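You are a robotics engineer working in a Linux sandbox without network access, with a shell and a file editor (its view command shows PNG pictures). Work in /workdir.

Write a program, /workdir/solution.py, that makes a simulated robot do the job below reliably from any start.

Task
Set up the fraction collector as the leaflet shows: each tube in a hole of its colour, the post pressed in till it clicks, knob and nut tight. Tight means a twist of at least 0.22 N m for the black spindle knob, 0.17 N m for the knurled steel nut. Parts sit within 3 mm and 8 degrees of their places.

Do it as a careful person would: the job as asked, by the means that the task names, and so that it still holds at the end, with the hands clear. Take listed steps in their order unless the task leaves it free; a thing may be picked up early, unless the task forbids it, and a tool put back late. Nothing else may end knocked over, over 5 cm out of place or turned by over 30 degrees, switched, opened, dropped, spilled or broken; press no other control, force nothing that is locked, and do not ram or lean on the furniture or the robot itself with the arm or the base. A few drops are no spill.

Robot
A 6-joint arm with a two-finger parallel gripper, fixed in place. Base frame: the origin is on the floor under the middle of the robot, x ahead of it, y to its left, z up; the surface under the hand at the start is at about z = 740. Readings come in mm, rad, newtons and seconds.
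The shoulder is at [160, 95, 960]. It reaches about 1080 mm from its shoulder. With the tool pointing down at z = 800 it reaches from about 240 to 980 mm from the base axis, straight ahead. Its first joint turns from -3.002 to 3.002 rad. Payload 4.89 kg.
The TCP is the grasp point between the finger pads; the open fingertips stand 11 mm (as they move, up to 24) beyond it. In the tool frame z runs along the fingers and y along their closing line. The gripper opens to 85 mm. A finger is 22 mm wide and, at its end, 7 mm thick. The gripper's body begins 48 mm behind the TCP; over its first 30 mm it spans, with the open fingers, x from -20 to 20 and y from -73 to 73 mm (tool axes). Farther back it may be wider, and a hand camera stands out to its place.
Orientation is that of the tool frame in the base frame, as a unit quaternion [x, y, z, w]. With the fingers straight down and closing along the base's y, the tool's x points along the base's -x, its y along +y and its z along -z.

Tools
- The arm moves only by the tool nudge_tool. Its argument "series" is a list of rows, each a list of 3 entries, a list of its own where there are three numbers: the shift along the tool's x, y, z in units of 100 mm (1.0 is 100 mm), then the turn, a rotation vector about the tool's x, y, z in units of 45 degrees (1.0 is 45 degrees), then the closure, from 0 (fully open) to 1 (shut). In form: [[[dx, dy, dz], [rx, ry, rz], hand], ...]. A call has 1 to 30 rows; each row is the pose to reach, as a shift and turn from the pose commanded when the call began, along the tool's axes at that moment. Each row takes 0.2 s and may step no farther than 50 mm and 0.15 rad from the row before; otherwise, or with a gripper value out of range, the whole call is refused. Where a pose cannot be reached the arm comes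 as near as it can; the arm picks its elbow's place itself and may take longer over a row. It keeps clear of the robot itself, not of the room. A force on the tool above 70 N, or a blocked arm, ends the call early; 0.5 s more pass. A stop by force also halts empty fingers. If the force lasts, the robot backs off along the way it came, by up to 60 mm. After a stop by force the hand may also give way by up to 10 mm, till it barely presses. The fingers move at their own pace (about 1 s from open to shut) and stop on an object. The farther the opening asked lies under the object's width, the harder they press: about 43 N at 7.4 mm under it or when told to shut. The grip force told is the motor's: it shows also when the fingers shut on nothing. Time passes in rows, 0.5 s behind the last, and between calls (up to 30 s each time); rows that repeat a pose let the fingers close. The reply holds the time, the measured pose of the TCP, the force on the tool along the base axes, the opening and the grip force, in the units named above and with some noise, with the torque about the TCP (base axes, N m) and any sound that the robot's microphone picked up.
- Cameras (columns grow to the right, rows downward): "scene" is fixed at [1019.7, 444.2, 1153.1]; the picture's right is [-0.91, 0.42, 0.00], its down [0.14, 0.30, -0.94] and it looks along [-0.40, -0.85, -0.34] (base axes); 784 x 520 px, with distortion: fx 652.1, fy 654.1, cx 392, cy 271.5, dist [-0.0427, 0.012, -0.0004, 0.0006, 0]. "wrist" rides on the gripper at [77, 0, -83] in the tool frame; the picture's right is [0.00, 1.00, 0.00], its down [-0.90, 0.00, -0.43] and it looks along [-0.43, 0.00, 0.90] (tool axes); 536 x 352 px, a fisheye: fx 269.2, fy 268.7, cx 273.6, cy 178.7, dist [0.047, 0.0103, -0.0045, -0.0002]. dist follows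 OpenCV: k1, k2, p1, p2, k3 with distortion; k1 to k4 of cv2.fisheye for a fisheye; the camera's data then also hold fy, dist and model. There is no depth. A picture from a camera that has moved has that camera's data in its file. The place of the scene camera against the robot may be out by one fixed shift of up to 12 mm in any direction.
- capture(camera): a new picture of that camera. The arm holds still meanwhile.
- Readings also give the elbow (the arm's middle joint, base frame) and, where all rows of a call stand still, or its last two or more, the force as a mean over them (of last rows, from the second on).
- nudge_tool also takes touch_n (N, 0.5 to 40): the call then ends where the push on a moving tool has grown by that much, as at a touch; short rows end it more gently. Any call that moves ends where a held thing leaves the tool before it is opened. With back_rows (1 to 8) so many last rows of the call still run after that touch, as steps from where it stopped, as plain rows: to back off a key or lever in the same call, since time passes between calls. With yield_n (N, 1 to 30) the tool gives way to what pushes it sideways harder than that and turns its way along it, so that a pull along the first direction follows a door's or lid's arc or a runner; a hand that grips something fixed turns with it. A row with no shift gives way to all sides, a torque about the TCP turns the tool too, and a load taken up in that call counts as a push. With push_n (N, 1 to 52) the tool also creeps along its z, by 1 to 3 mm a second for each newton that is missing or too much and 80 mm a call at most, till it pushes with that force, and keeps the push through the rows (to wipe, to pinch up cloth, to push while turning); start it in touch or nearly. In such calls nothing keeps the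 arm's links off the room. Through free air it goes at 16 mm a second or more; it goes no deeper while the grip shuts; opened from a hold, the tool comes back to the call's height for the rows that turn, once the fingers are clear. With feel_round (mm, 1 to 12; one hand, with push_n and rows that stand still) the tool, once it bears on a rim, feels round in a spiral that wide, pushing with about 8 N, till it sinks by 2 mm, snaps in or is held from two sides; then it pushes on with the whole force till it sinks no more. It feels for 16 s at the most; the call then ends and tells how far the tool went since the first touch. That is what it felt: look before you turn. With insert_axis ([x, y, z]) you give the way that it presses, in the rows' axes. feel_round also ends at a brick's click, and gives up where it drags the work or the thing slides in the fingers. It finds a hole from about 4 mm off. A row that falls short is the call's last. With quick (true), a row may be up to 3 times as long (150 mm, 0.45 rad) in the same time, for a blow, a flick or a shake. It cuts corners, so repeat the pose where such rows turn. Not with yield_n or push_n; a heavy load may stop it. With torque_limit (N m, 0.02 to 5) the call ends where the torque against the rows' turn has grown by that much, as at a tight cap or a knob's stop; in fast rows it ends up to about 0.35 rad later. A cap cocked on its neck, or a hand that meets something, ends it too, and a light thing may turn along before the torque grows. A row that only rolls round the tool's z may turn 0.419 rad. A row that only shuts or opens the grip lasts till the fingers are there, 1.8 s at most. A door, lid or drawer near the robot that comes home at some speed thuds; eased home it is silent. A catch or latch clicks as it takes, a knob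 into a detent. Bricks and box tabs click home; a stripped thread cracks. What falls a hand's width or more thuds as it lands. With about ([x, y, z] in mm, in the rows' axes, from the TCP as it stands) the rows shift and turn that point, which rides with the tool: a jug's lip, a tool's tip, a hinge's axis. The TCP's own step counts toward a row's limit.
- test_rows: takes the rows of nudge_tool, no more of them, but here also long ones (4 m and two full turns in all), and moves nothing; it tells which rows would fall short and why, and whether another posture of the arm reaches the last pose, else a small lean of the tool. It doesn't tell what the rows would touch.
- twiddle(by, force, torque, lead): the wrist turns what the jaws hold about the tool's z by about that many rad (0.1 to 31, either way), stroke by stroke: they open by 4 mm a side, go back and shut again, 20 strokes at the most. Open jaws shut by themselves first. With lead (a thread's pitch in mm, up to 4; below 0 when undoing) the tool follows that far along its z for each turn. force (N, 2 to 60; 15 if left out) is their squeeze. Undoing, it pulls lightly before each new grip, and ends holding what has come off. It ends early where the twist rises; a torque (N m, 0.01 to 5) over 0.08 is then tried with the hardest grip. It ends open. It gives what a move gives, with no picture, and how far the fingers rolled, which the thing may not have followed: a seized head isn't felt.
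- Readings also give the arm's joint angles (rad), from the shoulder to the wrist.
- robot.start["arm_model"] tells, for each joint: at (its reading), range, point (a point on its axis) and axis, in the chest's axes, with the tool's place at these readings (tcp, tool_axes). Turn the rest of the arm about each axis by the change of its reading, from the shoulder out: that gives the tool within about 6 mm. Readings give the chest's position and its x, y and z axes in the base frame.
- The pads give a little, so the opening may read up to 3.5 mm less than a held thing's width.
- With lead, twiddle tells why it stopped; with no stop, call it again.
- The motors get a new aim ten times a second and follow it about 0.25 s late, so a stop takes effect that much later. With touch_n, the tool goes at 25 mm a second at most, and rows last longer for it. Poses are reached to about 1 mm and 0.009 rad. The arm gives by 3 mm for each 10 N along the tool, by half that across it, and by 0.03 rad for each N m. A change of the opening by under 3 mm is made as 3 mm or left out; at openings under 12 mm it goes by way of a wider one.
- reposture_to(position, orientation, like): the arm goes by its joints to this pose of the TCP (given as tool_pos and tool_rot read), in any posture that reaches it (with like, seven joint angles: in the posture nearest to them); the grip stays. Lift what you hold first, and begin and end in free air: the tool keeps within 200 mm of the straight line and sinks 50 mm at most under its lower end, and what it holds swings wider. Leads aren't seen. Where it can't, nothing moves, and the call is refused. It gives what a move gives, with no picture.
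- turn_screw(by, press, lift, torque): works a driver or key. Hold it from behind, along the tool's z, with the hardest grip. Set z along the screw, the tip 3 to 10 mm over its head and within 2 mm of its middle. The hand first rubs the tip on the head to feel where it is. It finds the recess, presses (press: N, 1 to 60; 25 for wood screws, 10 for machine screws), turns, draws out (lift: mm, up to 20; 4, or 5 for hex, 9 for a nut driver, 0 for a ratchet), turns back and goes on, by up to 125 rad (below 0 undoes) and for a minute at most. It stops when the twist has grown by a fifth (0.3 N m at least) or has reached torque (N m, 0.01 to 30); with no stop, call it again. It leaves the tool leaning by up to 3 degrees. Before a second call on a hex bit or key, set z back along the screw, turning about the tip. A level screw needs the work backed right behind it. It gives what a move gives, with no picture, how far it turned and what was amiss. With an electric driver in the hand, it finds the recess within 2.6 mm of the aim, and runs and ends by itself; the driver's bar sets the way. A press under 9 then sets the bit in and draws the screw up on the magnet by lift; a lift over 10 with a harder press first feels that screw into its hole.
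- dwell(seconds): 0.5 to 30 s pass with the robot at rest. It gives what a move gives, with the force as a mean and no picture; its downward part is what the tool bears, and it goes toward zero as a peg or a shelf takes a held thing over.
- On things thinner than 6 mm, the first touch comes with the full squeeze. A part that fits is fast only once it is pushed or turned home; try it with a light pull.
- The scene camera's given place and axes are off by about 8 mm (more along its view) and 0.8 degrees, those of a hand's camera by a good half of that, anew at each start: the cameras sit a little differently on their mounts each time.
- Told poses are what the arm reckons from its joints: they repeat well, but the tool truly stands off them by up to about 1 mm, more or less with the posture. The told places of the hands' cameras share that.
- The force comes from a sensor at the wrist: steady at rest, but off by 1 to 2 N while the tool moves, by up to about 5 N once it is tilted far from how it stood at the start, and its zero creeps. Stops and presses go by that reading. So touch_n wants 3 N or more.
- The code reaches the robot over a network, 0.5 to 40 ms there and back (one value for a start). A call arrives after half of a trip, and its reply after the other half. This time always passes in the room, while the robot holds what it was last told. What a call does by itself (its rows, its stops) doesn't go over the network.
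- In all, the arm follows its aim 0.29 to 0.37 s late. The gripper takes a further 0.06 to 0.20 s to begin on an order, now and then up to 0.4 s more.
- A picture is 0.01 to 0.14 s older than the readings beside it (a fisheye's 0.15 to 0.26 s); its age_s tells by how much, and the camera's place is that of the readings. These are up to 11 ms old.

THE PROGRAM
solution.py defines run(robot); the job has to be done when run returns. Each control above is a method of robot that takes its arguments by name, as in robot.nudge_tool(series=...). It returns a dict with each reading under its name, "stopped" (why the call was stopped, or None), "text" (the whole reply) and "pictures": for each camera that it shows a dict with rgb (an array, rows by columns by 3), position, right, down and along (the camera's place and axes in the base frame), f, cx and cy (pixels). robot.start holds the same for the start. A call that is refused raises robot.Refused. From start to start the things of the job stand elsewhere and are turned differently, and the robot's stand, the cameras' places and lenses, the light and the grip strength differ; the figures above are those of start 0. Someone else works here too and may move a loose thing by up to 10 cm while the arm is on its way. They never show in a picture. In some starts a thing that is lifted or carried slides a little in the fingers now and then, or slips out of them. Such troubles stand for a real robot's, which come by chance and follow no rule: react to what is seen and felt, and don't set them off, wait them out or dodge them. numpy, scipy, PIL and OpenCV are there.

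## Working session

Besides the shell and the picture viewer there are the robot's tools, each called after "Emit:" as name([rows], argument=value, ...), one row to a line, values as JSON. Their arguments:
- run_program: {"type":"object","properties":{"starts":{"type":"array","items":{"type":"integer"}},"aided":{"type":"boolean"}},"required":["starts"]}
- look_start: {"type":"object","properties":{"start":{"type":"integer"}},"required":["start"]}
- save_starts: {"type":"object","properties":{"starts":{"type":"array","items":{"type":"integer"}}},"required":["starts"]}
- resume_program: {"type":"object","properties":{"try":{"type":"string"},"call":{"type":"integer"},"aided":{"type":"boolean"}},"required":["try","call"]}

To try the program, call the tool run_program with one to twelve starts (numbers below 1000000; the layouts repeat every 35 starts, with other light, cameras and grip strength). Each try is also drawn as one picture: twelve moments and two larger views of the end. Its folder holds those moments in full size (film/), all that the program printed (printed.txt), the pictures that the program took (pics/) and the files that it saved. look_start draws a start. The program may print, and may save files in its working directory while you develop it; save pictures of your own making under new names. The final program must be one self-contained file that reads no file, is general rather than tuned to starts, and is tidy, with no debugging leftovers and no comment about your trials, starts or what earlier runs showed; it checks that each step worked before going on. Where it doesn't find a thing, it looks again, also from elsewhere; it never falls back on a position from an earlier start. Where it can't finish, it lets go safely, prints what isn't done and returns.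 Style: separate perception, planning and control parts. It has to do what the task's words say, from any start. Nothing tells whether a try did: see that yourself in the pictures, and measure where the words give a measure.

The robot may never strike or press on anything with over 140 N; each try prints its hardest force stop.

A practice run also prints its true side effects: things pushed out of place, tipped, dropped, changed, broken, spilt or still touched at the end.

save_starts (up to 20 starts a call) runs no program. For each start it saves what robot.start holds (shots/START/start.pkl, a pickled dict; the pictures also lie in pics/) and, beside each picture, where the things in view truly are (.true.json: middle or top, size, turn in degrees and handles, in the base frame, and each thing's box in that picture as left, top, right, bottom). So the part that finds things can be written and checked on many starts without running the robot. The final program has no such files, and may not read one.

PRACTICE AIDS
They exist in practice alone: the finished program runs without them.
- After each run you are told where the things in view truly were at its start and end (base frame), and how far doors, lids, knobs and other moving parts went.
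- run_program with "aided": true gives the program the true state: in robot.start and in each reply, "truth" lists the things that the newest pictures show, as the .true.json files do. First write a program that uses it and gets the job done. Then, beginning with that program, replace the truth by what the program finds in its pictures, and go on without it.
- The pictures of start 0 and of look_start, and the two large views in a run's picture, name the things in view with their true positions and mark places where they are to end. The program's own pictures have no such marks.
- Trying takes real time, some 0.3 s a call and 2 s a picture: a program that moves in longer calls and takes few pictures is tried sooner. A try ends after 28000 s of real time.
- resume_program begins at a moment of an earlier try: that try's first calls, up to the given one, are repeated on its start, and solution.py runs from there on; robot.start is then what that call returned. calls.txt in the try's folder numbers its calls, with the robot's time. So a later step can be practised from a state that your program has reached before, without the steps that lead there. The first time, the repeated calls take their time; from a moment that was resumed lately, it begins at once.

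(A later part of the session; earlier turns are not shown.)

```bash
cd /workdir && ls && ls runs | tail -20 && python sm.py 018 | head -150
```

```text
__pycache__
build.sh
cam.py
dv.py
geo.py
lay.py
lg.sh
lib0.py
lib1.py
mount0.npy
old
pics
runs
shots
sm.py
solution.py
src
start0
sv.py
t1.py
t10.py
t11.py
t2.py
t3.py
t4.py
t5.py
t6.py
t7.py
t8.py
t9.py
tools.py
v3.py
013_start20
013_start26
013_start31
013_start7
013_start9
014_start0
015_start0
016_start0
017_start18
017_start26
017_start7
017_start9
018_start1
018_start18
018_start2
018_start26
018_start3
018_start4
018_start5
018_start9
## 018_start1 t1042 views 98 feel: tube disc,post,arm | low: 
## 018_start18 t1130 views 103 feel: tube disc,yellow,green,post,arm,counter | low: 0.11 drop counter@91, 0.29 drip arm@96
   survey@10: search drop counter(516.5,572.1,24.2 y-180.0 l180) 0.57 0s
   survey@10: search post(712.7,508.5,3.3 y-16.7) 0.39 5s
   counter@91: set_down -1.5707963267948966
   counter@92: held 0.55 d [-3.   0.8 -0. ] a0.0
   counter@95: held 0.53 d [-3.2  0.8  3.8] a5.6
## 018_start2 t1084 views 103 feel: green | low: 
   survey@10: search blue tube(837.8,-366.1,1.3 y0.0) 0.37 14s
   survey@10: search post(767.2,-344.5,4.9 y47.2) 0.37 5s
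   knob@30: held 0.55 d [-3.8 -0.4 -1.8] a0.4
   knob@30: set_down 0.0
   knob@31: the knob sat badly in the fingers
   red@55.190: out of reach, approached as far as the arm can: row 6 (row 6: joint 6 at its end (1 is at the shoulder); short
   red@55.191: out of reach, approached as far as the arm can: row 1 (row 1: joint 6 at its end (1 is at the shoulder); short
## 018_start26 t1508 views 165 feel: tube disc,post,counter | low: 0.12 drop counter@90, 0.04 drop counter@96, 0.08 drop counter@97, 0.06 drop counter@99, 0.06 drop counter@116, 0.06 drop counter@133, 0.06 drop counter@150
   survey@10: search drop counter(70.0,834.2,24.7 y180.0 l180) 0.50 0s
   survey@10: search blue tube(807.6,330.4,14.0 y-8.2 l91) 0.48 3s
   blue@42: slack -1.3
   blue@44: slack -1.6
   counter@90: set_down -1.5707963267948966
   counter@94: held 0.74 d [-3.7 -0.1  8.4] a7.8
   counter@95: held 0.60 d [-4.8 -1.   9. ] a0.9
   counter@97: the drop counter is not seen in its place
   counter@99: search drop counter None  0s
   counter@102: search drop counter None  0s
   counter@105: search drop counter None  3s
   counter@110: search drop counter None  5s
   counter@114: search drop counter None  6s
   counter@114: the drop counter was not found
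   counter@116: search drop counter None  0s
   counter@119: search drop counter None  0s
   counter@122: search drop counter None  3s
   counter@127: search drop counter None  5s
   counter@131: search drop counter None  5s
   counter@131: the drop counter was not found
   counter@133: search drop counter None  0s
   counter@136: search drop counter None  0s
   counter@139: search drop counter None  2s
   counter@144: search drop counter None  4s
   counter@148: search drop counter None  4s
   ... 33
## 018_start3 t1224 views 108 feel: tube disc,yellow,blue,red | low: 
   survey@10: search post(180.9,908.8,4.2 y40.1) 0.36 5s
   arm@80: the fingers did not close on the drip arm
   arm@82: the fingers did not close on the drip arm
   arm@84: the fingers did not close on the drip arm
   arm@86: search drip arm(135.6,570.6,-1.9 y40.1) 0.88 0s
## 018_start4 t1156 views 102 feel: turntable,green,post,post,arm | low: 0.37 drip arm@96
   nut@83: slack 1.7
   nut@85: set_down 0.0
## 018_start5 t36 views 7 feel:  | low: 
   survey@4: search drive None  6s
   survey@7: search drive None  8s
   survey@7: the drive was not found
## 018_start9 t1139 views 102 feel: turntable,tube disc,yellow,blue,blue,red,post,arm | low: 0.01 tube disc@15, 0.36 spindle@20, 0.35 green tube@61
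   survey@10: search post(791.1,511.4,4.6 y87.1) 0.35 4s
   tube disc@27: held 0.77 d [1.1 0.4 5.1] a0.6
   yellow@37: held 0.59 d [-2.   0.4  0.1] a3.3
   red@52: held 0.72 d [ 2.2 -0.2  0. ] a0.1
   red@58: held 0.64 d [-2.2  0.5 -0. ] a0.0
   green@61: search green tube(885.1,46.8,0.8 y-0.0) 0.57 0s
   post@77: held 0.24 d [-20.4   0.1   3.2] a6.6
   arm@79: slack -0.1
   arm@83: slack 1.8
```

```bash
cd /workdir && wc src/*.py && cat src/7_job.py
```

```text
  273  1152  9611 src/1_geometry.py
  152   889  7156 src/2_parts.py
  278  1622 14034 src/3_vision.py
  237  1489 12149 src/4_scene.py
  278  1761 14684 src/5_planning.py
  129   593  5506 src/6_control.py
  398  1876 18459 src/7_job.py
   52   194  3588 src/dev_hook.py
 1797  9576 85187 total
# ======================================================================================
# The job
# ======================================================================================

# A step brings a part to a pose that is given in the frame of a site, which is measured first.
Step = namedtuple("Step", "part site offset entry thread", defaults=(None,))
Thread = namedtuple("Thread", "lead torque least start")

STEPS = [
    Step(TURNTABLE, SPINDLE, frame((0, 0, 56)), 69),
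    Step(DISC, TURNTABLE, frame((0, 0, 36)), 33),
    Step(KNOB, DISC, frame((0, 0, 20)), 13, Thread(1.25, 0.31, 0.27, 7)),
    *(Step(TUBES[colour], DISC, frame((*hole, -32)), 39) for colour, hole in HOLES),
    Step(POST, POST_SOCKET, frame((*SOCKET, 50)), 25),
    Step(ARM, POST, frame((0, 0, 94)), 23),
    Step(NUT, POST, frame((0, 0, 106)), 11, Thread(1.0, 0.25, 0.22, 6)),
    Step(COUNTER, ARM, frame((-ARM_SPAN, 0, 1)), 12),
    Step(CUP, COUNTER, frame((0, 0, 4.5)), 21),
]


class Job:
    TRIES = 5

    def __init__(self, robot):
        self.robot, self.arm, self.scene = robot, Arm(robot), Scene()
        self.kinematics = Kinematics(robot.start)
        self.planner = Planner(self.kinematics, self.scene)
        self.view = View(robot.start["pictures"]["wrist"], self.arm.tool, self.arm.opening, self.scene.camera)
        self.left = list(STEPS)

    # ---- going and looking

    def go(self, goal, opening=None):
        arm = self.arm
        arm.opening = opening or arm.opening
        for _ in range(3):
            through = arm.follow(self.planner.route(arm.tool, goal, arm.opening, arm.hold, arm.load))
            if np.linalg.norm(arm.force) > 14 or "force" in (arm.reading["stopped"] or ""):
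                arm.rise(40)
                raise Trouble("the hand met something on its way")
            self.check_load()
            if through and np.linalg.norm(arm.tool[:3, 3] - goal[:3, 3]) < 3:
                return
        raise Trouble("the arm did not get where it should")

    def look(self, pose=None, opening=None):
        if pose is not None:
            self.go(pose, opening)
        picture = self.robot.capture(camera="wrist")["pictures"]["wrist"]
        self.view = View(picture, self.arm.tool, self.arm.reading["grip_width"], self.scene.camera)
        if self.arm.part:
            self.see_load(self.view)
        return self.view

    def look_at(self, body, near, earlier=(), opening=None, distance=185):
        """A list with a view of the body from a new side, if there is room for one."""
        arm = self.arm
        pose = self.planner.viewpoint(body, self.view, near, opening or arm.opening, earlier,
                                      arm.hold, arm.load, distance)
        return [] if pose is None else [self.look(pose, opening)]

    def look_round(self, body, count, distance):
        views = []
        for _ in range(count):
            views += self.look_at(body, self.arm.tool, [view.eye for view in views], distance=distance)
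        return views

    def overview(self, reach, bearing, turns):
        """Views from high above, each some degrees to the side and with the hand turned by some."""
        return [self.look(self.kinematics.within_reach(reach, bearing + rad(aside), self.scene.table + 330,
                                                       bearing + rad(aside + turn), 0), Arm.WIDEST)
                for aside, turn in turns]

    def eye_at(self, tool):
        return carry(tool @ inverse(self.view.tool), self.view.eye)

    # ---- finding things

    def survey(self):
        scene, fixed = self.scene, self.robot.start["pictures"]["scene"]
        centre = fixed["position"] + fixed["along"] * (scene.table + 100 - fixed["position"][2]) / fixed["along"][2]
        bearing, views = self.kinematics.polar(centre)[1], []
        for turns in ([(-30, 0), (-9, 0), (12, 0), (33, 0)], [(55, -20), (20, 40), (-20, -40)]):
            views += self.overview(430, bearing, turns)
            scene.camera.cast = np.median([view.colour_cast() for view in views], axis=0)
            if scene.replace(None, scene.search(DRIVE, views, centre, 560)):
                break
        else:
            raise Trouble("the drive was not found")
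        reach, bearing = self.kinematics.polar(scene.the(DRIVE).middle)
        views += self.overview(min(reach + 110, 780), bearing,
                               [(33, -70), (24, 10), (11, -110), (0, 0), (-19, -25), (-11, 110)])
        drive = scene.the(DRIVE)
        disc = scene.search(DISC, views, drive.middle, 600)
        if disc is None:
            views += self.overview(560, bearing, [(-22, -60), (0, 160), (30, 60)])
            disc = scene.search(DISC, views, drive.middle, 750)
        if disc is None:
            raise Trouble("the tube disc was not found")
        scene.replace(None, calibrate(scene.camera, disc, scene.table, views, [drive], (5, 4, 3, 2, 1.5)))
        scene.replace(drive, scene.confirm(drive, showing(drive, views, [])[5::-1], span=12)[1])
        scene.replace(None, scene.find_leaflet(views[-6:], bearing)[1])
        scene.map = TableMap(drive.middle, views, scene.table)
        for part in LOOSE_PARTS:
            scene.replace(None, scene.search(part, views, self.workplace(), 560))
        self.chart()
        self.calibrate_closely(views)

    def workplace(self):
        return carry(self.scene.the(LEAFLET).pose, (0, -170, 0))

    def chart(self):
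        for body in self.scene.bodies:
            self.scene.map.explain(body)
        self.planner.fixtures = self.scene.map.obstacles(self.scene.the(LEAFLET))

    def calibrate_closely(self, survey):
        """Learns the camera's mount from close views of the disc, and refits what was found."""
        scene = self.scene
        disc, views = scene.the(DISC), []
        bearing = self.kinematics.polar(disc.origin)[1]
        for turn, tilt, distance in ((150, 0, 175), (80, 18, 150), (0, 0, 150), (-80, 18, 175), (-150, 0, 150)):
            views += self.look_at(disc, tool_pose(disc.origin, bearing + rad(turn), rad(tilt)), distance=distance)
        disc = self.recognise(disc, views[-2:])
        others = scene.around(disc)
        views = [view for view in views + survey if merit(disc, [view], others, blur=2.0)[0] > 0.15]
        disc = scene.replace(disc, calibrate(scene.camera, disc, scene.table, views, others, (4, 3, 2, 1.5, 1.5)))
        scene.table = disc.origin[2]
        for body in scene.loose() + [scene.the(DRIVE)]:
            others = nearby(body, scene.bodies)
            if body is not disc:
                scene.replace(body, scene.settle(body, showing(body, survey, others)[:6], others))

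    def seek(self, part, former=None):
        """Looks for a part, first round where it was and then all over the table."""
        scene, views = self.scene, []
        reach, bearing = self.kinematics.polar(self.workplace())
        rounds = [(430, bearing, [(-25, 0), (0, 0), (25, 0)]),
                  (min(reach + 110, 780), bearing, [(30, -60), (15, 20), (0, -110), (-19, -25), (-8, 110)]),
                  (560, bearing, [(-22, -70), (0, 160), (25, 120), (40, 30)])]
        if former:
            views = self.look_round(former, 3, 300)
            found = views and scene.search(part, views, former.middle, 170, former)
            if found:
                return found
        for span, where in zip((560, 560, 750), rounds):
            views += self.overview(*where)
            found = scene.search(part, views, self.workplace(), span, former)
            if found:
                return found
        raise Trouble(f"the {part.name} was not found")

    def recognise(self, body, views):
        """Updates a loose body from close views, or looks for it if they do not show it."""
        scene, part = self.scene, body.part
        poses = [body.pose]
        if (180, 0) in part.rests and is_level(body.pose):
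            poses.append(turned(body.pose, (0, np.pi, 0), body.middle))
        best, found = best_of(scene.confirm(body.at(pose), views, body) for pose in poses)
        if best < scene.GOOD:
            other = scene.search(part, views[-1:], body.middle, 130, body)
            if other and scene.confirm(other, views[-1:], body)[0] > max(best + 0.08, scene.GOOD):
                found = other
            elif best < scene.FAIR:
                found = self.seek(part, body)
        return scene.replace(body, found)

    # ---- taking

    def goal(self, step, site=None):
        """Where the step's part belongs, by what is known of its site."""
        site = site or self.site(step)
        yaw = yaw_of(self.scene.the(DRIVE).pose)
        return Goal(standing(*(site.pose @ step.offset)[:3, 3], yaw), step.entry)

    def site(self, step):
        if step.site in (SPINDLE, POST_SOCKET):
            return Body(step.site.shape, self.scene.the(DRIVE).pose, step.site)
        return self.scene.the(step.site)

    def choose(self, part, goal):
        """The loose body of this part that is nearest to the goal."""
        bodies = [body for body in self.scene.loose() if body.part is part]
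        if not bodies:
            bodies = [self.scene.replace(None, self.seek(part))]
        return min(bodies, key=lambda body: np.linalg.norm(body.origin - goal.pose[:3, 3]))

    def hover(self, body, grasp):
        tips = hand_bodies(grasp.tool, grasp.opening)[0].skin[:, 2].min()
        return shifted(grasp.tool, np.clip(body.skin[:, 2].max() + 16 - tips, 30, 70) * UP)

    def take(self, body, goal):
        """Looks closely at the body, grips it and lifts it. Returns the grasp."""
        arm, scene, part = self.arm, self.scene, body.part
        grasp = self.planner.grasp(body, goal, arm.tool)
        for _ in range(4):
            hover = self.hover(body, grasp)
            views = self.look_at(body, hover, [self.eye_at(hover)], grasp.opening)
            views.append(self.look(hover, grasp.opening))
            body = self.recognise(body, views)
            grasp = self.planner.grasp(body, goal, arm.tool)
            if (self.view is views[-1] and np.linalg.norm((grasp.tool - hover)[:2, 3]) < 8
                    and angle_between(grasp.tool, hover) < rad(10)):
                break
        else:
            raise Trouble(f"the {part.name} was not seen twice in one place")
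        tool, arm.opening = grasp.tool, grasp.opening
        arm.line_up(self.hover(body, grasp))
        if arm.touch_down(tool[2, 3], 5):
            raise Trouble(f"the fingers met something on their way to the {part.name}")
        arm.set_opening(part.width - part.squeeze)
        if not arm.holds(part):
            arm.set_opening(grasp.opening)
            raise Trouble(f"the fingers did not close on the {part.name}")
        arm.part, arm.hold = part, inverse(arm.tool) @ body.pose
        arm.hold = shifted(arm.hold, (0, -carry(arm.hold, part.grip)[1], 0))
        scene.replace(body, None)
        arm.rise(50)
        self.check_load()
        return grasp

    def check_load(self):
        """Notes it if the load has left the fingers."""
        arm = self.arm
        if arm.part and not arm.holds(arm.part):
            self.lose_load()

    def lose_load(self):
        load = self.arm.load
        self.arm.part = None
        self.scene.replace(None, load.at(standing(*load.origin[:2], self.scene.table)))
        raise Trouble(f"the {load.part.name} slipped out of the fingers")

    def see_load(self, view):
        """Measures how the load sits in the fingers."""
        self.check_load()
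        best, load = self.scene.held(self.arm.load, view)
        if best > 0.25:
            self.arm.hold = inverse(view.tool) @ load.pose
        view.load = self.arm.load

    # ---- placing

    def set_down(self, lean):
        """Rests the load on the table, to take it again in a better way."""
        arm = self.arm
        self.go(shifted(self.planner.setting_down(arm.load, arm.hold, lean), 45 * UP))
        self.look()
        tool = self.planner.setting_down(arm.load, arm.hold, lean)
        self.go(shifted(tool, 20 * UP))
        arm.touch_down(tool[2, 3] - 4, 3.5, step=2)
        self.scene.replace(None, arm.load)
        arm.release(12)
        arm.rise(60)

    def seat(self, step, goal):
        """The hand's pose that has the load at its goal."""
        arm = self.arm
        tool, slack = self.planner.placing(arm.part, arm.hold, goal, self.planner.obstacles(), arm.part.width + 7)
        askew = step.thread and (abs(tilt_of(tool)) > rad(3) or abs(arm.hold[0, 3]) > 2.5)
        if slack < -3 or askew:
            self.set_down(0.0)
            raise Trouble(f"the {step.part.name} sat badly in the fingers")
        return tool

    def align(self, step):
        """Looks at the load and its site, and brings the one over the other.
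        Returns the goal and the hand's pose for it."""
        arm, scene = self.arm, self.scene
        for _ in range(3):
            site = self.site(step)
            hover = shifted(self.seat(step, self.goal(step)), (step.entry + 12) * UP)
            above = self.view.imagined_from(hover, arm.opening, arm.load.at(hover @ arm.hold))
            clear = [above] if above.share_shown(site, scene.around(site)) > 0.4 else []
            views = []
            for _ in range(2 - len(clear)):
                views += self.look_at(site, hover, [view.eye for view in clear + views])
            hover = shifted(self.seat(step, self.goal(step)), (step.entry + 12) * UP)
            above = self.look(hover)
            shown = not views or above.share_shown(site, scene.around(site)) > 0.2
            best, fit = scene.confirm(site, [above] * bool(shown) + views)
            if best > scene.SOME:
                goal = self.goal(step, fit)
                return goal, self.seat(step, goal)
            self.find_drive()
        raise Trouble(f"the place for the {step.part.name} was not seen")

    def find_drive(self):
        scene, drive = self.scene, self.scene.the(DRIVE)
        views = self.look_round(drive, 3, 330)
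        best, found = scene.confirm(drive, views, span=14)
        if best < scene.SOME:
            raise Trouble("the drive is not where it was")
        scene.move_drive(found)

    def insert(self, step, seat):
        """Lowers the load into its place, feeling for the way. Tells whether it got there."""
        arm = self.arm
        deep_enough = seat[2, 3] + (step.thread.start if step.thread else 0) + 2
        arm.line_up(shifted(seat, (step.entry + 4) * UP))
        for _ in range(3):
            arm.touch_down(seat[2, 3] - 3, 5, step=3)
            if arm.tool[2, 3] > deep_enough:
                arm.feel_in()
            self.check_load()
            seated = arm.tool[2, 3] < deep_enough
            arm.ease()
            if seated:
                return True
        return False

    def tighten(self, step, seat):
        """Screws the load down and lets go. Tells whether it bore the twist that is asked for."""
        arm, thread, tight = self.arm, step.thread, False
        arm.part = None
        for _ in range(3):
            arm.screw(thread.lead, thread.torque, seat[2, 3] + 1)
            arm.set_opening(0)
            if not arm.holds(step.part):
                break
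            if tight := arm.twist(thread.least):
                break
        arm.set_opening(step.part.width + 7)
        return tight

    def verify(self, body):
        """Looks whether a part that was let go sits where it should. If not, it counts as loose."""
        arm, scene = self.arm, self.scene
        arm.rise(np.clip(body.skin[:, 2].max() + 16 - arm.tool[2, 3] + fingertip(body.part.width), 30, 80))
        view = self.look()
        best, fit = scene.confirm(body, [view], span=4)
        error = np.cross(fit.middle - body.middle, unit(body.middle - view.eye))
        if best < scene.FAIR or np.linalg.norm(error) > 2:
            scene.replace(None, body)
            best, fit = scene.confirm(body, [view] + self.look_at(body, arm.tool, [view.eye]), span=8)
            scene.replace(body, fit if best > scene.SOME else body)
            if best < scene.SOME or np.linalg.norm(fit.middle - body.middle) > 3:
                raise Trouble(f"the {body.part.name} is not seen in its place")
            scene.replace(fit, None)
        scene.mounted.append(scene.replace(None, body))

    def place(self, step):
        arm, part = self.arm, step.part
        goal, seat = self.align(step)
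        if not self.insert(step, seat) or part is POST and not arm.press(40):
            arm.ease()
            arm.rise(seat[2, 3] + step.entry + 12 - arm.tool[2, 3])
            raise Trouble(f"the {part.name} did not go in")
        arm.ease()
        if not step.thread:
            arm.release()
        elif not self.tighten(step, seat):
            self.scene.replace(None, Body(part.shape, goal.pose, part))
            arm.rise(40)
            raise Trouble(f"the {part.name} did not get tight")
        self.verify(Body(part.shape, goal.pose, part))

    # ---- the whole

    def carry_out(self, step):
        arm = self.arm
        for _ in range(self.TRIES):
            try:
                for _ in range(4):
                    if arm.part:
                        return self.place(step)
                    grasp = self.take(self.choose(step.part, self.goal(step)), self.goal(step))
                    if grasp.lean is not None:
                        self.set_down(grasp.lean)
            except (Trouble, self.robot.Refused) as trouble:
                print(f"Trying again: {trouble}.")
        raise Trouble(f"the {step.part.name} could not be fitted")

    def withdraw(self):
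        """Lets go of any load on the table, and takes the hand well clear."""
        if self.arm.part:
            self.set_down(0.0)
        reach, bearing = self.kinematics.polar(self.arm.tool[:3, 3])
        self.go(self.kinematics.within_reach(min(reach, 520), bearing, self.scene.table + 330, bearing, 0))

    def run(self):
        for action in (self.assemble, self.withdraw):
            try:
                action()
            except (Trouble, self.robot.Refused) as trouble:
                print(f"Stopped: {trouble}.")
        print("Not done: " + ", ".join(step.part.name for step in self.left) if self.left else "All is set up.")

    def assemble(self):
        self.survey()
        while self.left:
            self.carry_out(self.left[0])
            self.left.pop(0)


def run(robot):
    Job(robot).run()
```

```bash
cd /workdir && cat src/1_geometry.py src/2_parts.py
```

```text
"""Sets up the fraction collector with the wrist camera and the wrist's force sensor.

Parts: geometry (shapes), perception, planning, control, and the job itself.
Lengths are in mm, angles in rad, forces in N. Poses are 4 x 4 matrices in the base frame.
"""
import copy
from collections import namedtuple
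from functools import cached_property, lru_cache

import cv2
import numpy as np
from scipy import ndimage
from scipy.spatial import ConvexHull, cKDTree
from scipy.spatial.transform import Rotation

rad = np.radians
UP = np.array([0.0, 0.0, 1.0])
NOMINAL_TABLE = 740.0


class Trouble(Exception):
    """A step did not work."""


# ======================================================================================
# Geometry
# ======================================================================================

def frame(origin=(0, 0, 0), turn=(0, 0, 0)):
    pose = np.eye(4)
    pose[:3, :3] = Rotation.from_rotvec(turn).as_matrix()
    pose[:3, 3] = origin
    return pose


def standing(x, y, z, yaw=0.0):
    return frame((x, y, z), (0, 0, yaw))


def carry(pose, points):
    return np.asarray(points, float) @ pose[:3, :3].T + pose[:3, 3]


def inverse(pose):
    return np.linalg.inv(pose)


def shifted(pose, shift):
    return frame(shift) @ pose


def turned(pose, turn, about):
    return frame(about, turn) @ frame(-np.asarray(about)) @ pose


def unit(vectors):
    return vectors / (np.linalg.norm(vectors, axis=-1, keepdims=True) + 1e-12)


def wrap(angle):
    return (angle + np.pi) % (2 * np.pi) - np.pi


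def yaw_of(pose):
    return np.arctan2(pose[1, 0], pose[0, 0])


def lean_of(pose):
    return np.arccos(np.clip(pose[2, 2], -1, 1))


def angle_between(first, second):
    return Rotation.from_matrix(first[:3, :3].T @ second[:3, :3]).magnitude()


def level(angle):
    """The level unit vector with this bearing."""
    return np.array([np.cos(angle), np.sin(angle), 0.0])


def circle(radius, at=(0, 0), count=12):
    angles = (np.arange(count) + 0.5) * 2 * np.pi / count
    return np.c_[np.cos(angles), np.sin(angles)] * radius + at


def rectangle(x, y):
    return np.array([(x[0], y[0]), (x[1], y[0]), (x[1], y[1]), (x[0], y[1])], float)


def at_height(outline, z):
    return np.c_[outline, np.full(len(outline), float(z))]


class Shape:
    """Convex pieces, with the edges that a camera sees and points on their skin.

    An edge point is a row of position, tangent and side radius. With a side radius it lies
    on an axis, and stands for the outline of a round wall that far to the side.
    The first pieces may be clear, and hide nothing.
    """

    FACES = 14

    def __init__(self):
        self.planes = np.zeros((0, self.FACES, 4))
        self.clear_pieces = 0
        self.edges = np.zeros((0, 7))
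        self.skin = np.zeros((0, 3))
        self.normals = np.zeros((0, 3))
        self.paint = np.zeros(0, int)

    def piece(self, lower, upper, paint=-1, spacing=5.0):
        """Adds the solid between two outlines that have the same number of corners."""
        corners = np.vstack([lower, upper])
        planes = np.unique(ConvexHull(corners).equations.round(5), axis=0)
        self.planes = np.concatenate([self.planes, np.resize(planes, (1, self.FACES, 4))])
        low, high = corners.min(0), corners.max(0)
        axes = [np.linspace(a, b, int((b - a) / spacing) + 2) for a, b in zip(low, high)]
        grid = np.stack(np.meshgrid(*axes), -1).reshape(-1, 3)
        heights = grid @ planes[:, :3].T + planes[:, 3]
        depth, face = heights.max(1), heights.argmax(1)
        near = (depth > -0.6 * spacing) & (depth < 0.4 * spacing)
        normals = planes[face[near], :3]
        return self.dab(corners, -1).dab(grid[near] - depth[near, None] * normals, paint, normals)

    def dab(self, points, paint, normals=UP):
        self.skin = np.vstack([self.skin, points])
        self.normals = np.vstack([self.normals, np.broadcast_to(normals, np.shape(points))])
        self.paint = np.r_[self.paint, np.full(len(points), paint)]
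        return self

    def block(self, x, y, z, paint=-1, spacing=5.0):
        outline = rectangle(x, y)
        return self.piece(at_height(outline, z[0]), at_height(outline, z[1]), paint, spacing)

    def drum(self, radius, z, paint=-1, at=(0, 0), walls=True):
        """Adds a cylinder, or with two radii a cone."""
        radii = np.broadcast_to(radius, 2)
        ends = [at_height(circle(r, at), height) for r, height in zip(radii, z)]
        self.piece(*ends, paint)
        if walls:
            count = int(np.clip((z[1] - z[0]) / 3.0, 2, 8))
            for share in (np.arange(count) + 1) / (count + 1):
                r, height = np.interp(share, (0, 1), radii), np.interp(share, (0, 1), z)
                self._add([(*at, height, 0, 0, 1, side * r) for side in (-1, 1)])
        return self

    def rim(self, radius, z, at=(0, 0), arc=(0, 2 * np.pi)):
        count = int(np.clip(radius * 1.8, 10, 40) * (arc[1] - arc[0]) / (2 * np.pi)) + 1
        for angle in arc[0] + (np.arange(count) + 0.5) / count * (arc[1] - arc[0]):
            point = level(angle) * radius + (*at, z)
            self._add([(*point, *level(angle + np.pi / 2), 0)])
        return self

    def line(self, start, end):
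        start, end = np.array(start, float), np.array(end, float)
        count = int(np.clip(np.linalg.norm(end - start) / 3.5, 3, 14))
        for share in (np.arange(count) + 1) / (count + 1):
            self._add([(*(start + share * (end - start)), *unit(end - start), 0)])
        return self

    def border(self, outline, z):
        corners = at_height(outline, z)
        for start, end in zip(corners, np.roll(corners, -1, 0)):
            self.line(start, end)
        return self

    def uprights(self, outline, z):
        for corner in outline:
            self.line((*corner, z[0]), (*corner, z[1]))
        return self

    def _add(self, rows):
        self.edges = np.vstack([self.edges, rows])


class Body:
    """A shape at a pose."""

    def __init__(self, shape, pose, part=None):
        self.shape, self.pose, self.part = shape, pose, part
        low, high = shape.skin.min(0), shape.skin.max(0)
        self.centre, self.radius = (low + high) / 2, np.linalg.norm(high - low) / 2

    @property
    def origin(self):
        return self.pose[:3, 3]

    @property
    def middle(self):
        return carry(self.pose, self.centre)

    @property
    def spot(self):
        return carry(self.pose, self.part.spot)

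    @property
    def skin(self):
        return carry(self.pose, self.shape.skin)

    def at(self, pose):
        return Body(self.shape, pose, self.part)

    def distance(self, points):
        """How far points lie outside the body (too little near its corners)."""
        local = carry(inverse(self.pose), points)
        planes = self.shape.planes
        heights = local @ planes[..., :3].reshape(-1, 3).T + planes[..., 3].ravel()
        return heights.reshape(len(local), len(planes), -1).max(2).min(1)

    def hides(self, eye, points, grow=-0.6):
        """Which points are hidden from the eye by the body, grown by so much."""
        hidden = np.zeros(len(points), bool)
        rays = points - eye
        share = np.clip(rays @ (self.middle - eye) / (rays * rays).sum(1), 0, 1)
        near = np.linalg.norm(eye + share[:, None] * rays - self.middle, axis=1) < self.radius + 3
        if near.any():
            planes = self.shape.planes[self.shape.clear_pieces:]
            start = planes[..., :3] @ carry(inverse(self.pose), eye) + planes[..., 3] - grow
            rate = rays[near] @ self.pose[:3, :3] @ planes[..., :3].reshape(-1, 3).T
            rate = rate.reshape(-1, *start.shape) + 1e-9
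            crossing = -start / rate
            enters = np.where(rate < 0, crossing, 0).max(2)
            leaves = np.where(rate > 0, crossing, 1).min(2)
            hidden[near] = (np.maximum(enters, 0) < np.minimum(leaves, 1)).any(1)
        return hidden


def fingertip(opening):
    """How far the fingertips stand beyond the TCP."""
    return np.sqrt(57.0 ** 2 - (opening / 2 - 5.2) ** 2) - 32.5


@lru_cache(None)
def fingers_shape(opening):
    shape, gap, tip = Shape(), opening / 2, fingertip(opening)
    for side in (-1, 1):
        for x, y, z in ((11, (gap, gap + 7.5), (tip - 38, tip)),
                        (11, (gap + 7, gap + 14), (tip - 45, tip - 7)),
                        (19, (gap + 1, gap + 34), (tip - 62, tip - 38)),
                        (19, (min(gap, 20), 68 + opening / 8), (-100, tip - 58))):
            shape.block((-x, x), np.sort(side * np.array(y)), z, spacing=30)
    return shape.block((-21, 21), (-45, 45), (-107, -48), spacing=30)


@lru_cache(None)
def housing_shape():
    shape = Shape()
    shape.block((-57, -20), (-19, 19), (-130, -88), spacing=30)
    shape.block((64, 104), (-22, 22), (-125, -84), spacing=30)
    shape.block((20, 80), (-12, 12), (-140, -100), spacing=30)
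    shape.block((-38, 38), (-38, 38), (-190, -95), spacing=30)
    return shape.block((-50, 50), (-50, 50), (-300, -190), spacing=60)


def hand_bodies(tool, opening):
    return [Body(fingers_shape(round(opening)), tool), Body(housing_shape(), tool)]


def tool_pose(position, heading, tilt=0.0):
    """The hand with a level closing line. Its camera looks along the heading, and a positive
    tilt swings the fingers that way."""
    return frame(position, (0, 0, heading)) @ frame(turn=(0, np.pi - tilt, 0))


def heading_of(tool):
    return np.arctan2(-tool[0, 1], tool[1, 1])


def tilt_of(tool):
    return np.arctan2(tool[:3, 2] @ level(heading_of(tool)), -tool[2, 2])


# ======================================================================================
# The parts. A part's frame has its origin in the middle of its underside, z up.
# ======================================================================================

PLAIN, BARE, RED, ORANGE, YELLOW, GREEN, BLUE, PURPLE, SLATE, UNSEEN = range(10)

SOCKET = np.array([100.0, 41.0])
ARM_SPAN = 59.2
HOLE_CIRCLE = 58.0
HOLES = [(colour, level(rad(angle))[:2] * HOLE_CIRCLE) for colour, angle in (
    (YELLOW, -90), (BLUE, -45), (BLUE, 0), (RED, 45), (RED, 90),
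    (GREEN, 135), (GREEN, 180), (GREEN, 225))]


def square(side, at=(0, 0)):
    return rectangle((-side / 2, side / 2), (-side / 2, side / 2)) + at


def add_square_bar(shape, side, z, paint=PLAIN, at=(0, 0), bevel=0.0):
    outline = square(side, at)
    shape.piece(at_height(outline, z[0]), at_height(outline, z[1]), paint)
    return shape.border(square(side - 2 * bevel, at), z[1]).uprights(square(side - bevel, at), z)


def add_spindle(shape):
    shape.drum(17.6, (49, 56), PLAIN, walls=False).rim(17.4, 56)
    shape.drum(7.0, (56, 110.5), PLAIN, walls=False).rim(7.7, 110.5, arc=rad((-35, 215)))
    return shape.drum(4.0, (110.5, 124), PLAIN).rim(3.0, 124)


def add_socket(shape):
    add_square_bar(shape, 28, (50, 74.5), at=SOCKET, bevel=0.7)
    return shape.border(square(16.3, SOCKET), 74.5)


def drive_shape():
    """The origin is under the spindle, and the front faces -y."""
    shape = Shape().block((-84, 126), (-91.5, 84.5), (0, 48.5), PLAIN, spacing=9)
    shape.border(rectangle((-82.5, 124.5), (-90.2, 83.2)), 49)
    return add_socket(add_spindle(shape))


def turntable_shape():
    shape = Shape().drum(76, (0, 4), PLAIN, walls=False).rim(76, 3.5)
    return shape.drum(15.5, (4, 36), PLAIN).rim(15.2, 36).rim(8.6, 36)


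def disc_shape():
    shape = Shape().drum(76, (0, 5), walls=False).rim(76, 4.5)
    shape.drum(15.5, (5, 20), PLAIN).rim(15.2, 20).rim(8.6, 20, arc=rad((-45, 225)))
    for colour, centre in HOLES:
        shape.rim(12.5, 5.8, centre).rim(16.5, 5.8, centre)
        shape.dab(at_height(circle(14.5, centre), 5.8), colour)
    return shape


def knob_shape():
    shape = Shape().drum(13, (0, 8), PLAIN, walls=False).rim(12.6, 0).rim(4.4, 0)
    return shape.drum(17.5, (8, 22), PLAIN).rim(17.0, 22).rim(17.3, 8).rim(4.4, 22)


def nut_shape():
    shape = Shape().drum(7.5, (0, 8), PLAIN, walls=False).rim(7.2, 0).rim(3.5, 0)
    return shape.drum(12.3, (8, 18), PLAIN).rim(11.9, 18).rim(12.1, 8).rim(3.5, 18)


def tube_shape(colour):
    shape = Shape().drum(10.9, (0, 53)).rim(10.1, 2.2)
    shape.clear_pieces = 1
    return shape.drum(11.9, (53, 71.6), colour).rim(12, 71.6).rim(8.8, 71.6).rim(11.9, 53)


def post_shape():
    shape = add_square_bar(Shape(), 14, (0, 94), bevel=0.4)
    add_square_bar(shape, 9.6, (94, 105), bevel=0.3)
    return shape.drum(3, (105, 116), PLAIN).rim(2.1, 116)


def arm_shape():
    """The origin is under the square hole, and the round hole lies toward -x."""
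    far = (-ARM_SPAN, 0)
    ends = np.vstack([circle(12)[[9, 10, 11, 0, 1, 2]], circle(14, far)[3:9]])
    shape = Shape().piece(at_height(ends, 0), at_height(ends, 12), ORANGE)
    for z in (0, 12):
        shape.rim(11.4, z, arc=rad((-88, 88))).rim(13.3, z, far, arc=rad((88, 272)))
        for side in (-1, 1):
            shape.line((0, side * 11.4, z), (-ARM_SPAN, side * 13.3, z))
        shape.border(square(10.8), z).rim(9.25, z, far)
    return shape


def counter_shape():
    shape = Shape().drum(8, (0, 11), PLAIN).rim(7.3, 0).rim(4.6, 0)
    return shape.drum(14, (11, 25), PURPLE).rim(13.5, 25).rim(13.5, 11).rim(4.6, 25)


def cup_shape():
    shape = Shape().drum(3.8, (0, 18), PLAIN).drum(7, (18, 22), PLAIN, walls=False)
    shape.drum((7, 19), (22, 40), PLAIN)
    return shape.drum(19, (40, 51), PLAIN).rim(19.1, 51).rim(17.7, 51)


def leaflet_shape():
    """The origin is at the middle of its foot, and it leans back toward +y."""
    def face(x, up):
        return np.array([x, up * np.sin(rad(30)), up * np.cos(rad(30))])

    lower = [face(-210, 0), face(210, 0), (210, 200, 0), (-210, 200, 0)]
    upper = [face(-210, 309), face(210, 309), face(210, 309) + (0, 45, 0), face(-210, 309) + (0, 45, 0)]
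    shape = Shape().piece(lower, upper, PLAIN, spacing=14)
    for x, up in (((-210, 210), (7, 309)), ((113, 192), (18, 86))):
        corners = [face(*corner) for corner in rectangle(x, up)]
        for start, end in zip(corners, corners[1:] + corners[:1]):
            shape.line(start, end)
    return shape


# A part is first sought as a patch of some colours and radius round a spot of it. It has usual
# and rare rests, each a lean in degrees and a height over the table. It looks the same again
# after a turn by its period (0: any turn). The fingers take it at the grip point, where it has
# that width, with their tips at one of the depths beyond that point, and squeeze it by so much.
Part = namedtuple("Part", "name shape colours spot patch rests rare_rests period grip width depths squeeze",
                  defaults=([(0, 0)], [], 360, None, None, None, None))
EITHER_WAY, ON_ITS_SIDE = [(0, 0), (180, 0)], [(90, 0)]

DRIVE = Part("drive", drive_shape(), [PLAIN], (21, -3.5, 49), 90)
SPINDLE = Part("spindle", add_spindle(Shape()), [PLAIN], (0, 0, 105), 8, period=0)
POST_SOCKET = Part("socket", add_socket(Shape()), [PLAIN], (*SOCKET, 74), 14)
LEAFLET = Part("leaflet", leaflet_shape(), [PLAIN], (0, 0, 0), 0)
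TURNTABLE = Part("turntable", turntable_shape(), [PLAIN], (0, 0, 4), 68, period=0,
                 grip=(0, 0, 27), width=31, depths=(11, 7), squeeze=12)
DISC = Part("tube disc", disc_shape(), [RED, YELLOW, GREEN, BLUE], (0, 0, 6), 76,
            grip=(0, 0, 14), width=31, depths=(6, 3), squeeze=12)
KNOB = Part("knob", knob_shape(), [PLAIN], (0, 0, 15), 14, EITHER_WAY, ON_ITS_SIDE, 0,
            grip=(0, 0, 15), width=35, depths=(8, 4), squeeze=8)
NUT = Part("nut", nut_shape(), [PLAIN], (0, 0, 13), 10, EITHER_WAY, ON_ITS_SIDE, 0,
           grip=(0, 0, 13), width=24.2, depths=(6, 3, 0), squeeze=8)
POST = Part("post", post_shape(), [PLAIN], (0, 0, 100), 7, [(0, 4)], ON_ITS_SIDE, 90,
            grip=(0, 0, 80), width=14, depths=(16, 8, 2, -1), squeeze=14)
ARM = Part("drip arm", arm_shape(), [ORANGE], (-30.6, 0, 8), 40,
           grip=(-1, 0, 7), width=24.5, depths=(4, 1), squeeze=8)
COUNTER = Part("drop counter", counter_shape(), [PURPLE], (0, 0, 18), 11, EITHER_WAY, ON_ITS_SIDE, 0,
               grip=(0, 0, 18), width=28, depths=(4.5, 1.5, -1), squeeze=8)
CUP = Part("drip cup", cup_shape(), [PLAIN], (0, 0, 45), 15, [(0, 0)], [(180, 0), (71, 0)], 0,
           grip=(0, 0, 45), width=38, depths=(9, 5), squeeze=7)
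TUBES = {colour: Part(f"{name} tube", tube_shape(colour), [colour], (0, 0, 63), 10, [(0, 1)],
                      [(lean, 0) for lean in (90, 48, 25, 70, 110, 180)], 0,
                      grip=(0, 0, 60), width=21.8, depths=(12, 7, 3), squeeze=7)
         for colour, name in ((YELLOW, "yellow"), (BLUE, "blue"), (RED, "red"), (GREEN, "green"))}
LOOSE_PARTS = [TURNTABLE, ARM, COUNTER, *(TUBES[colour] for colour, _ in HOLES), KNOB, CUP, NUT, POST]
```

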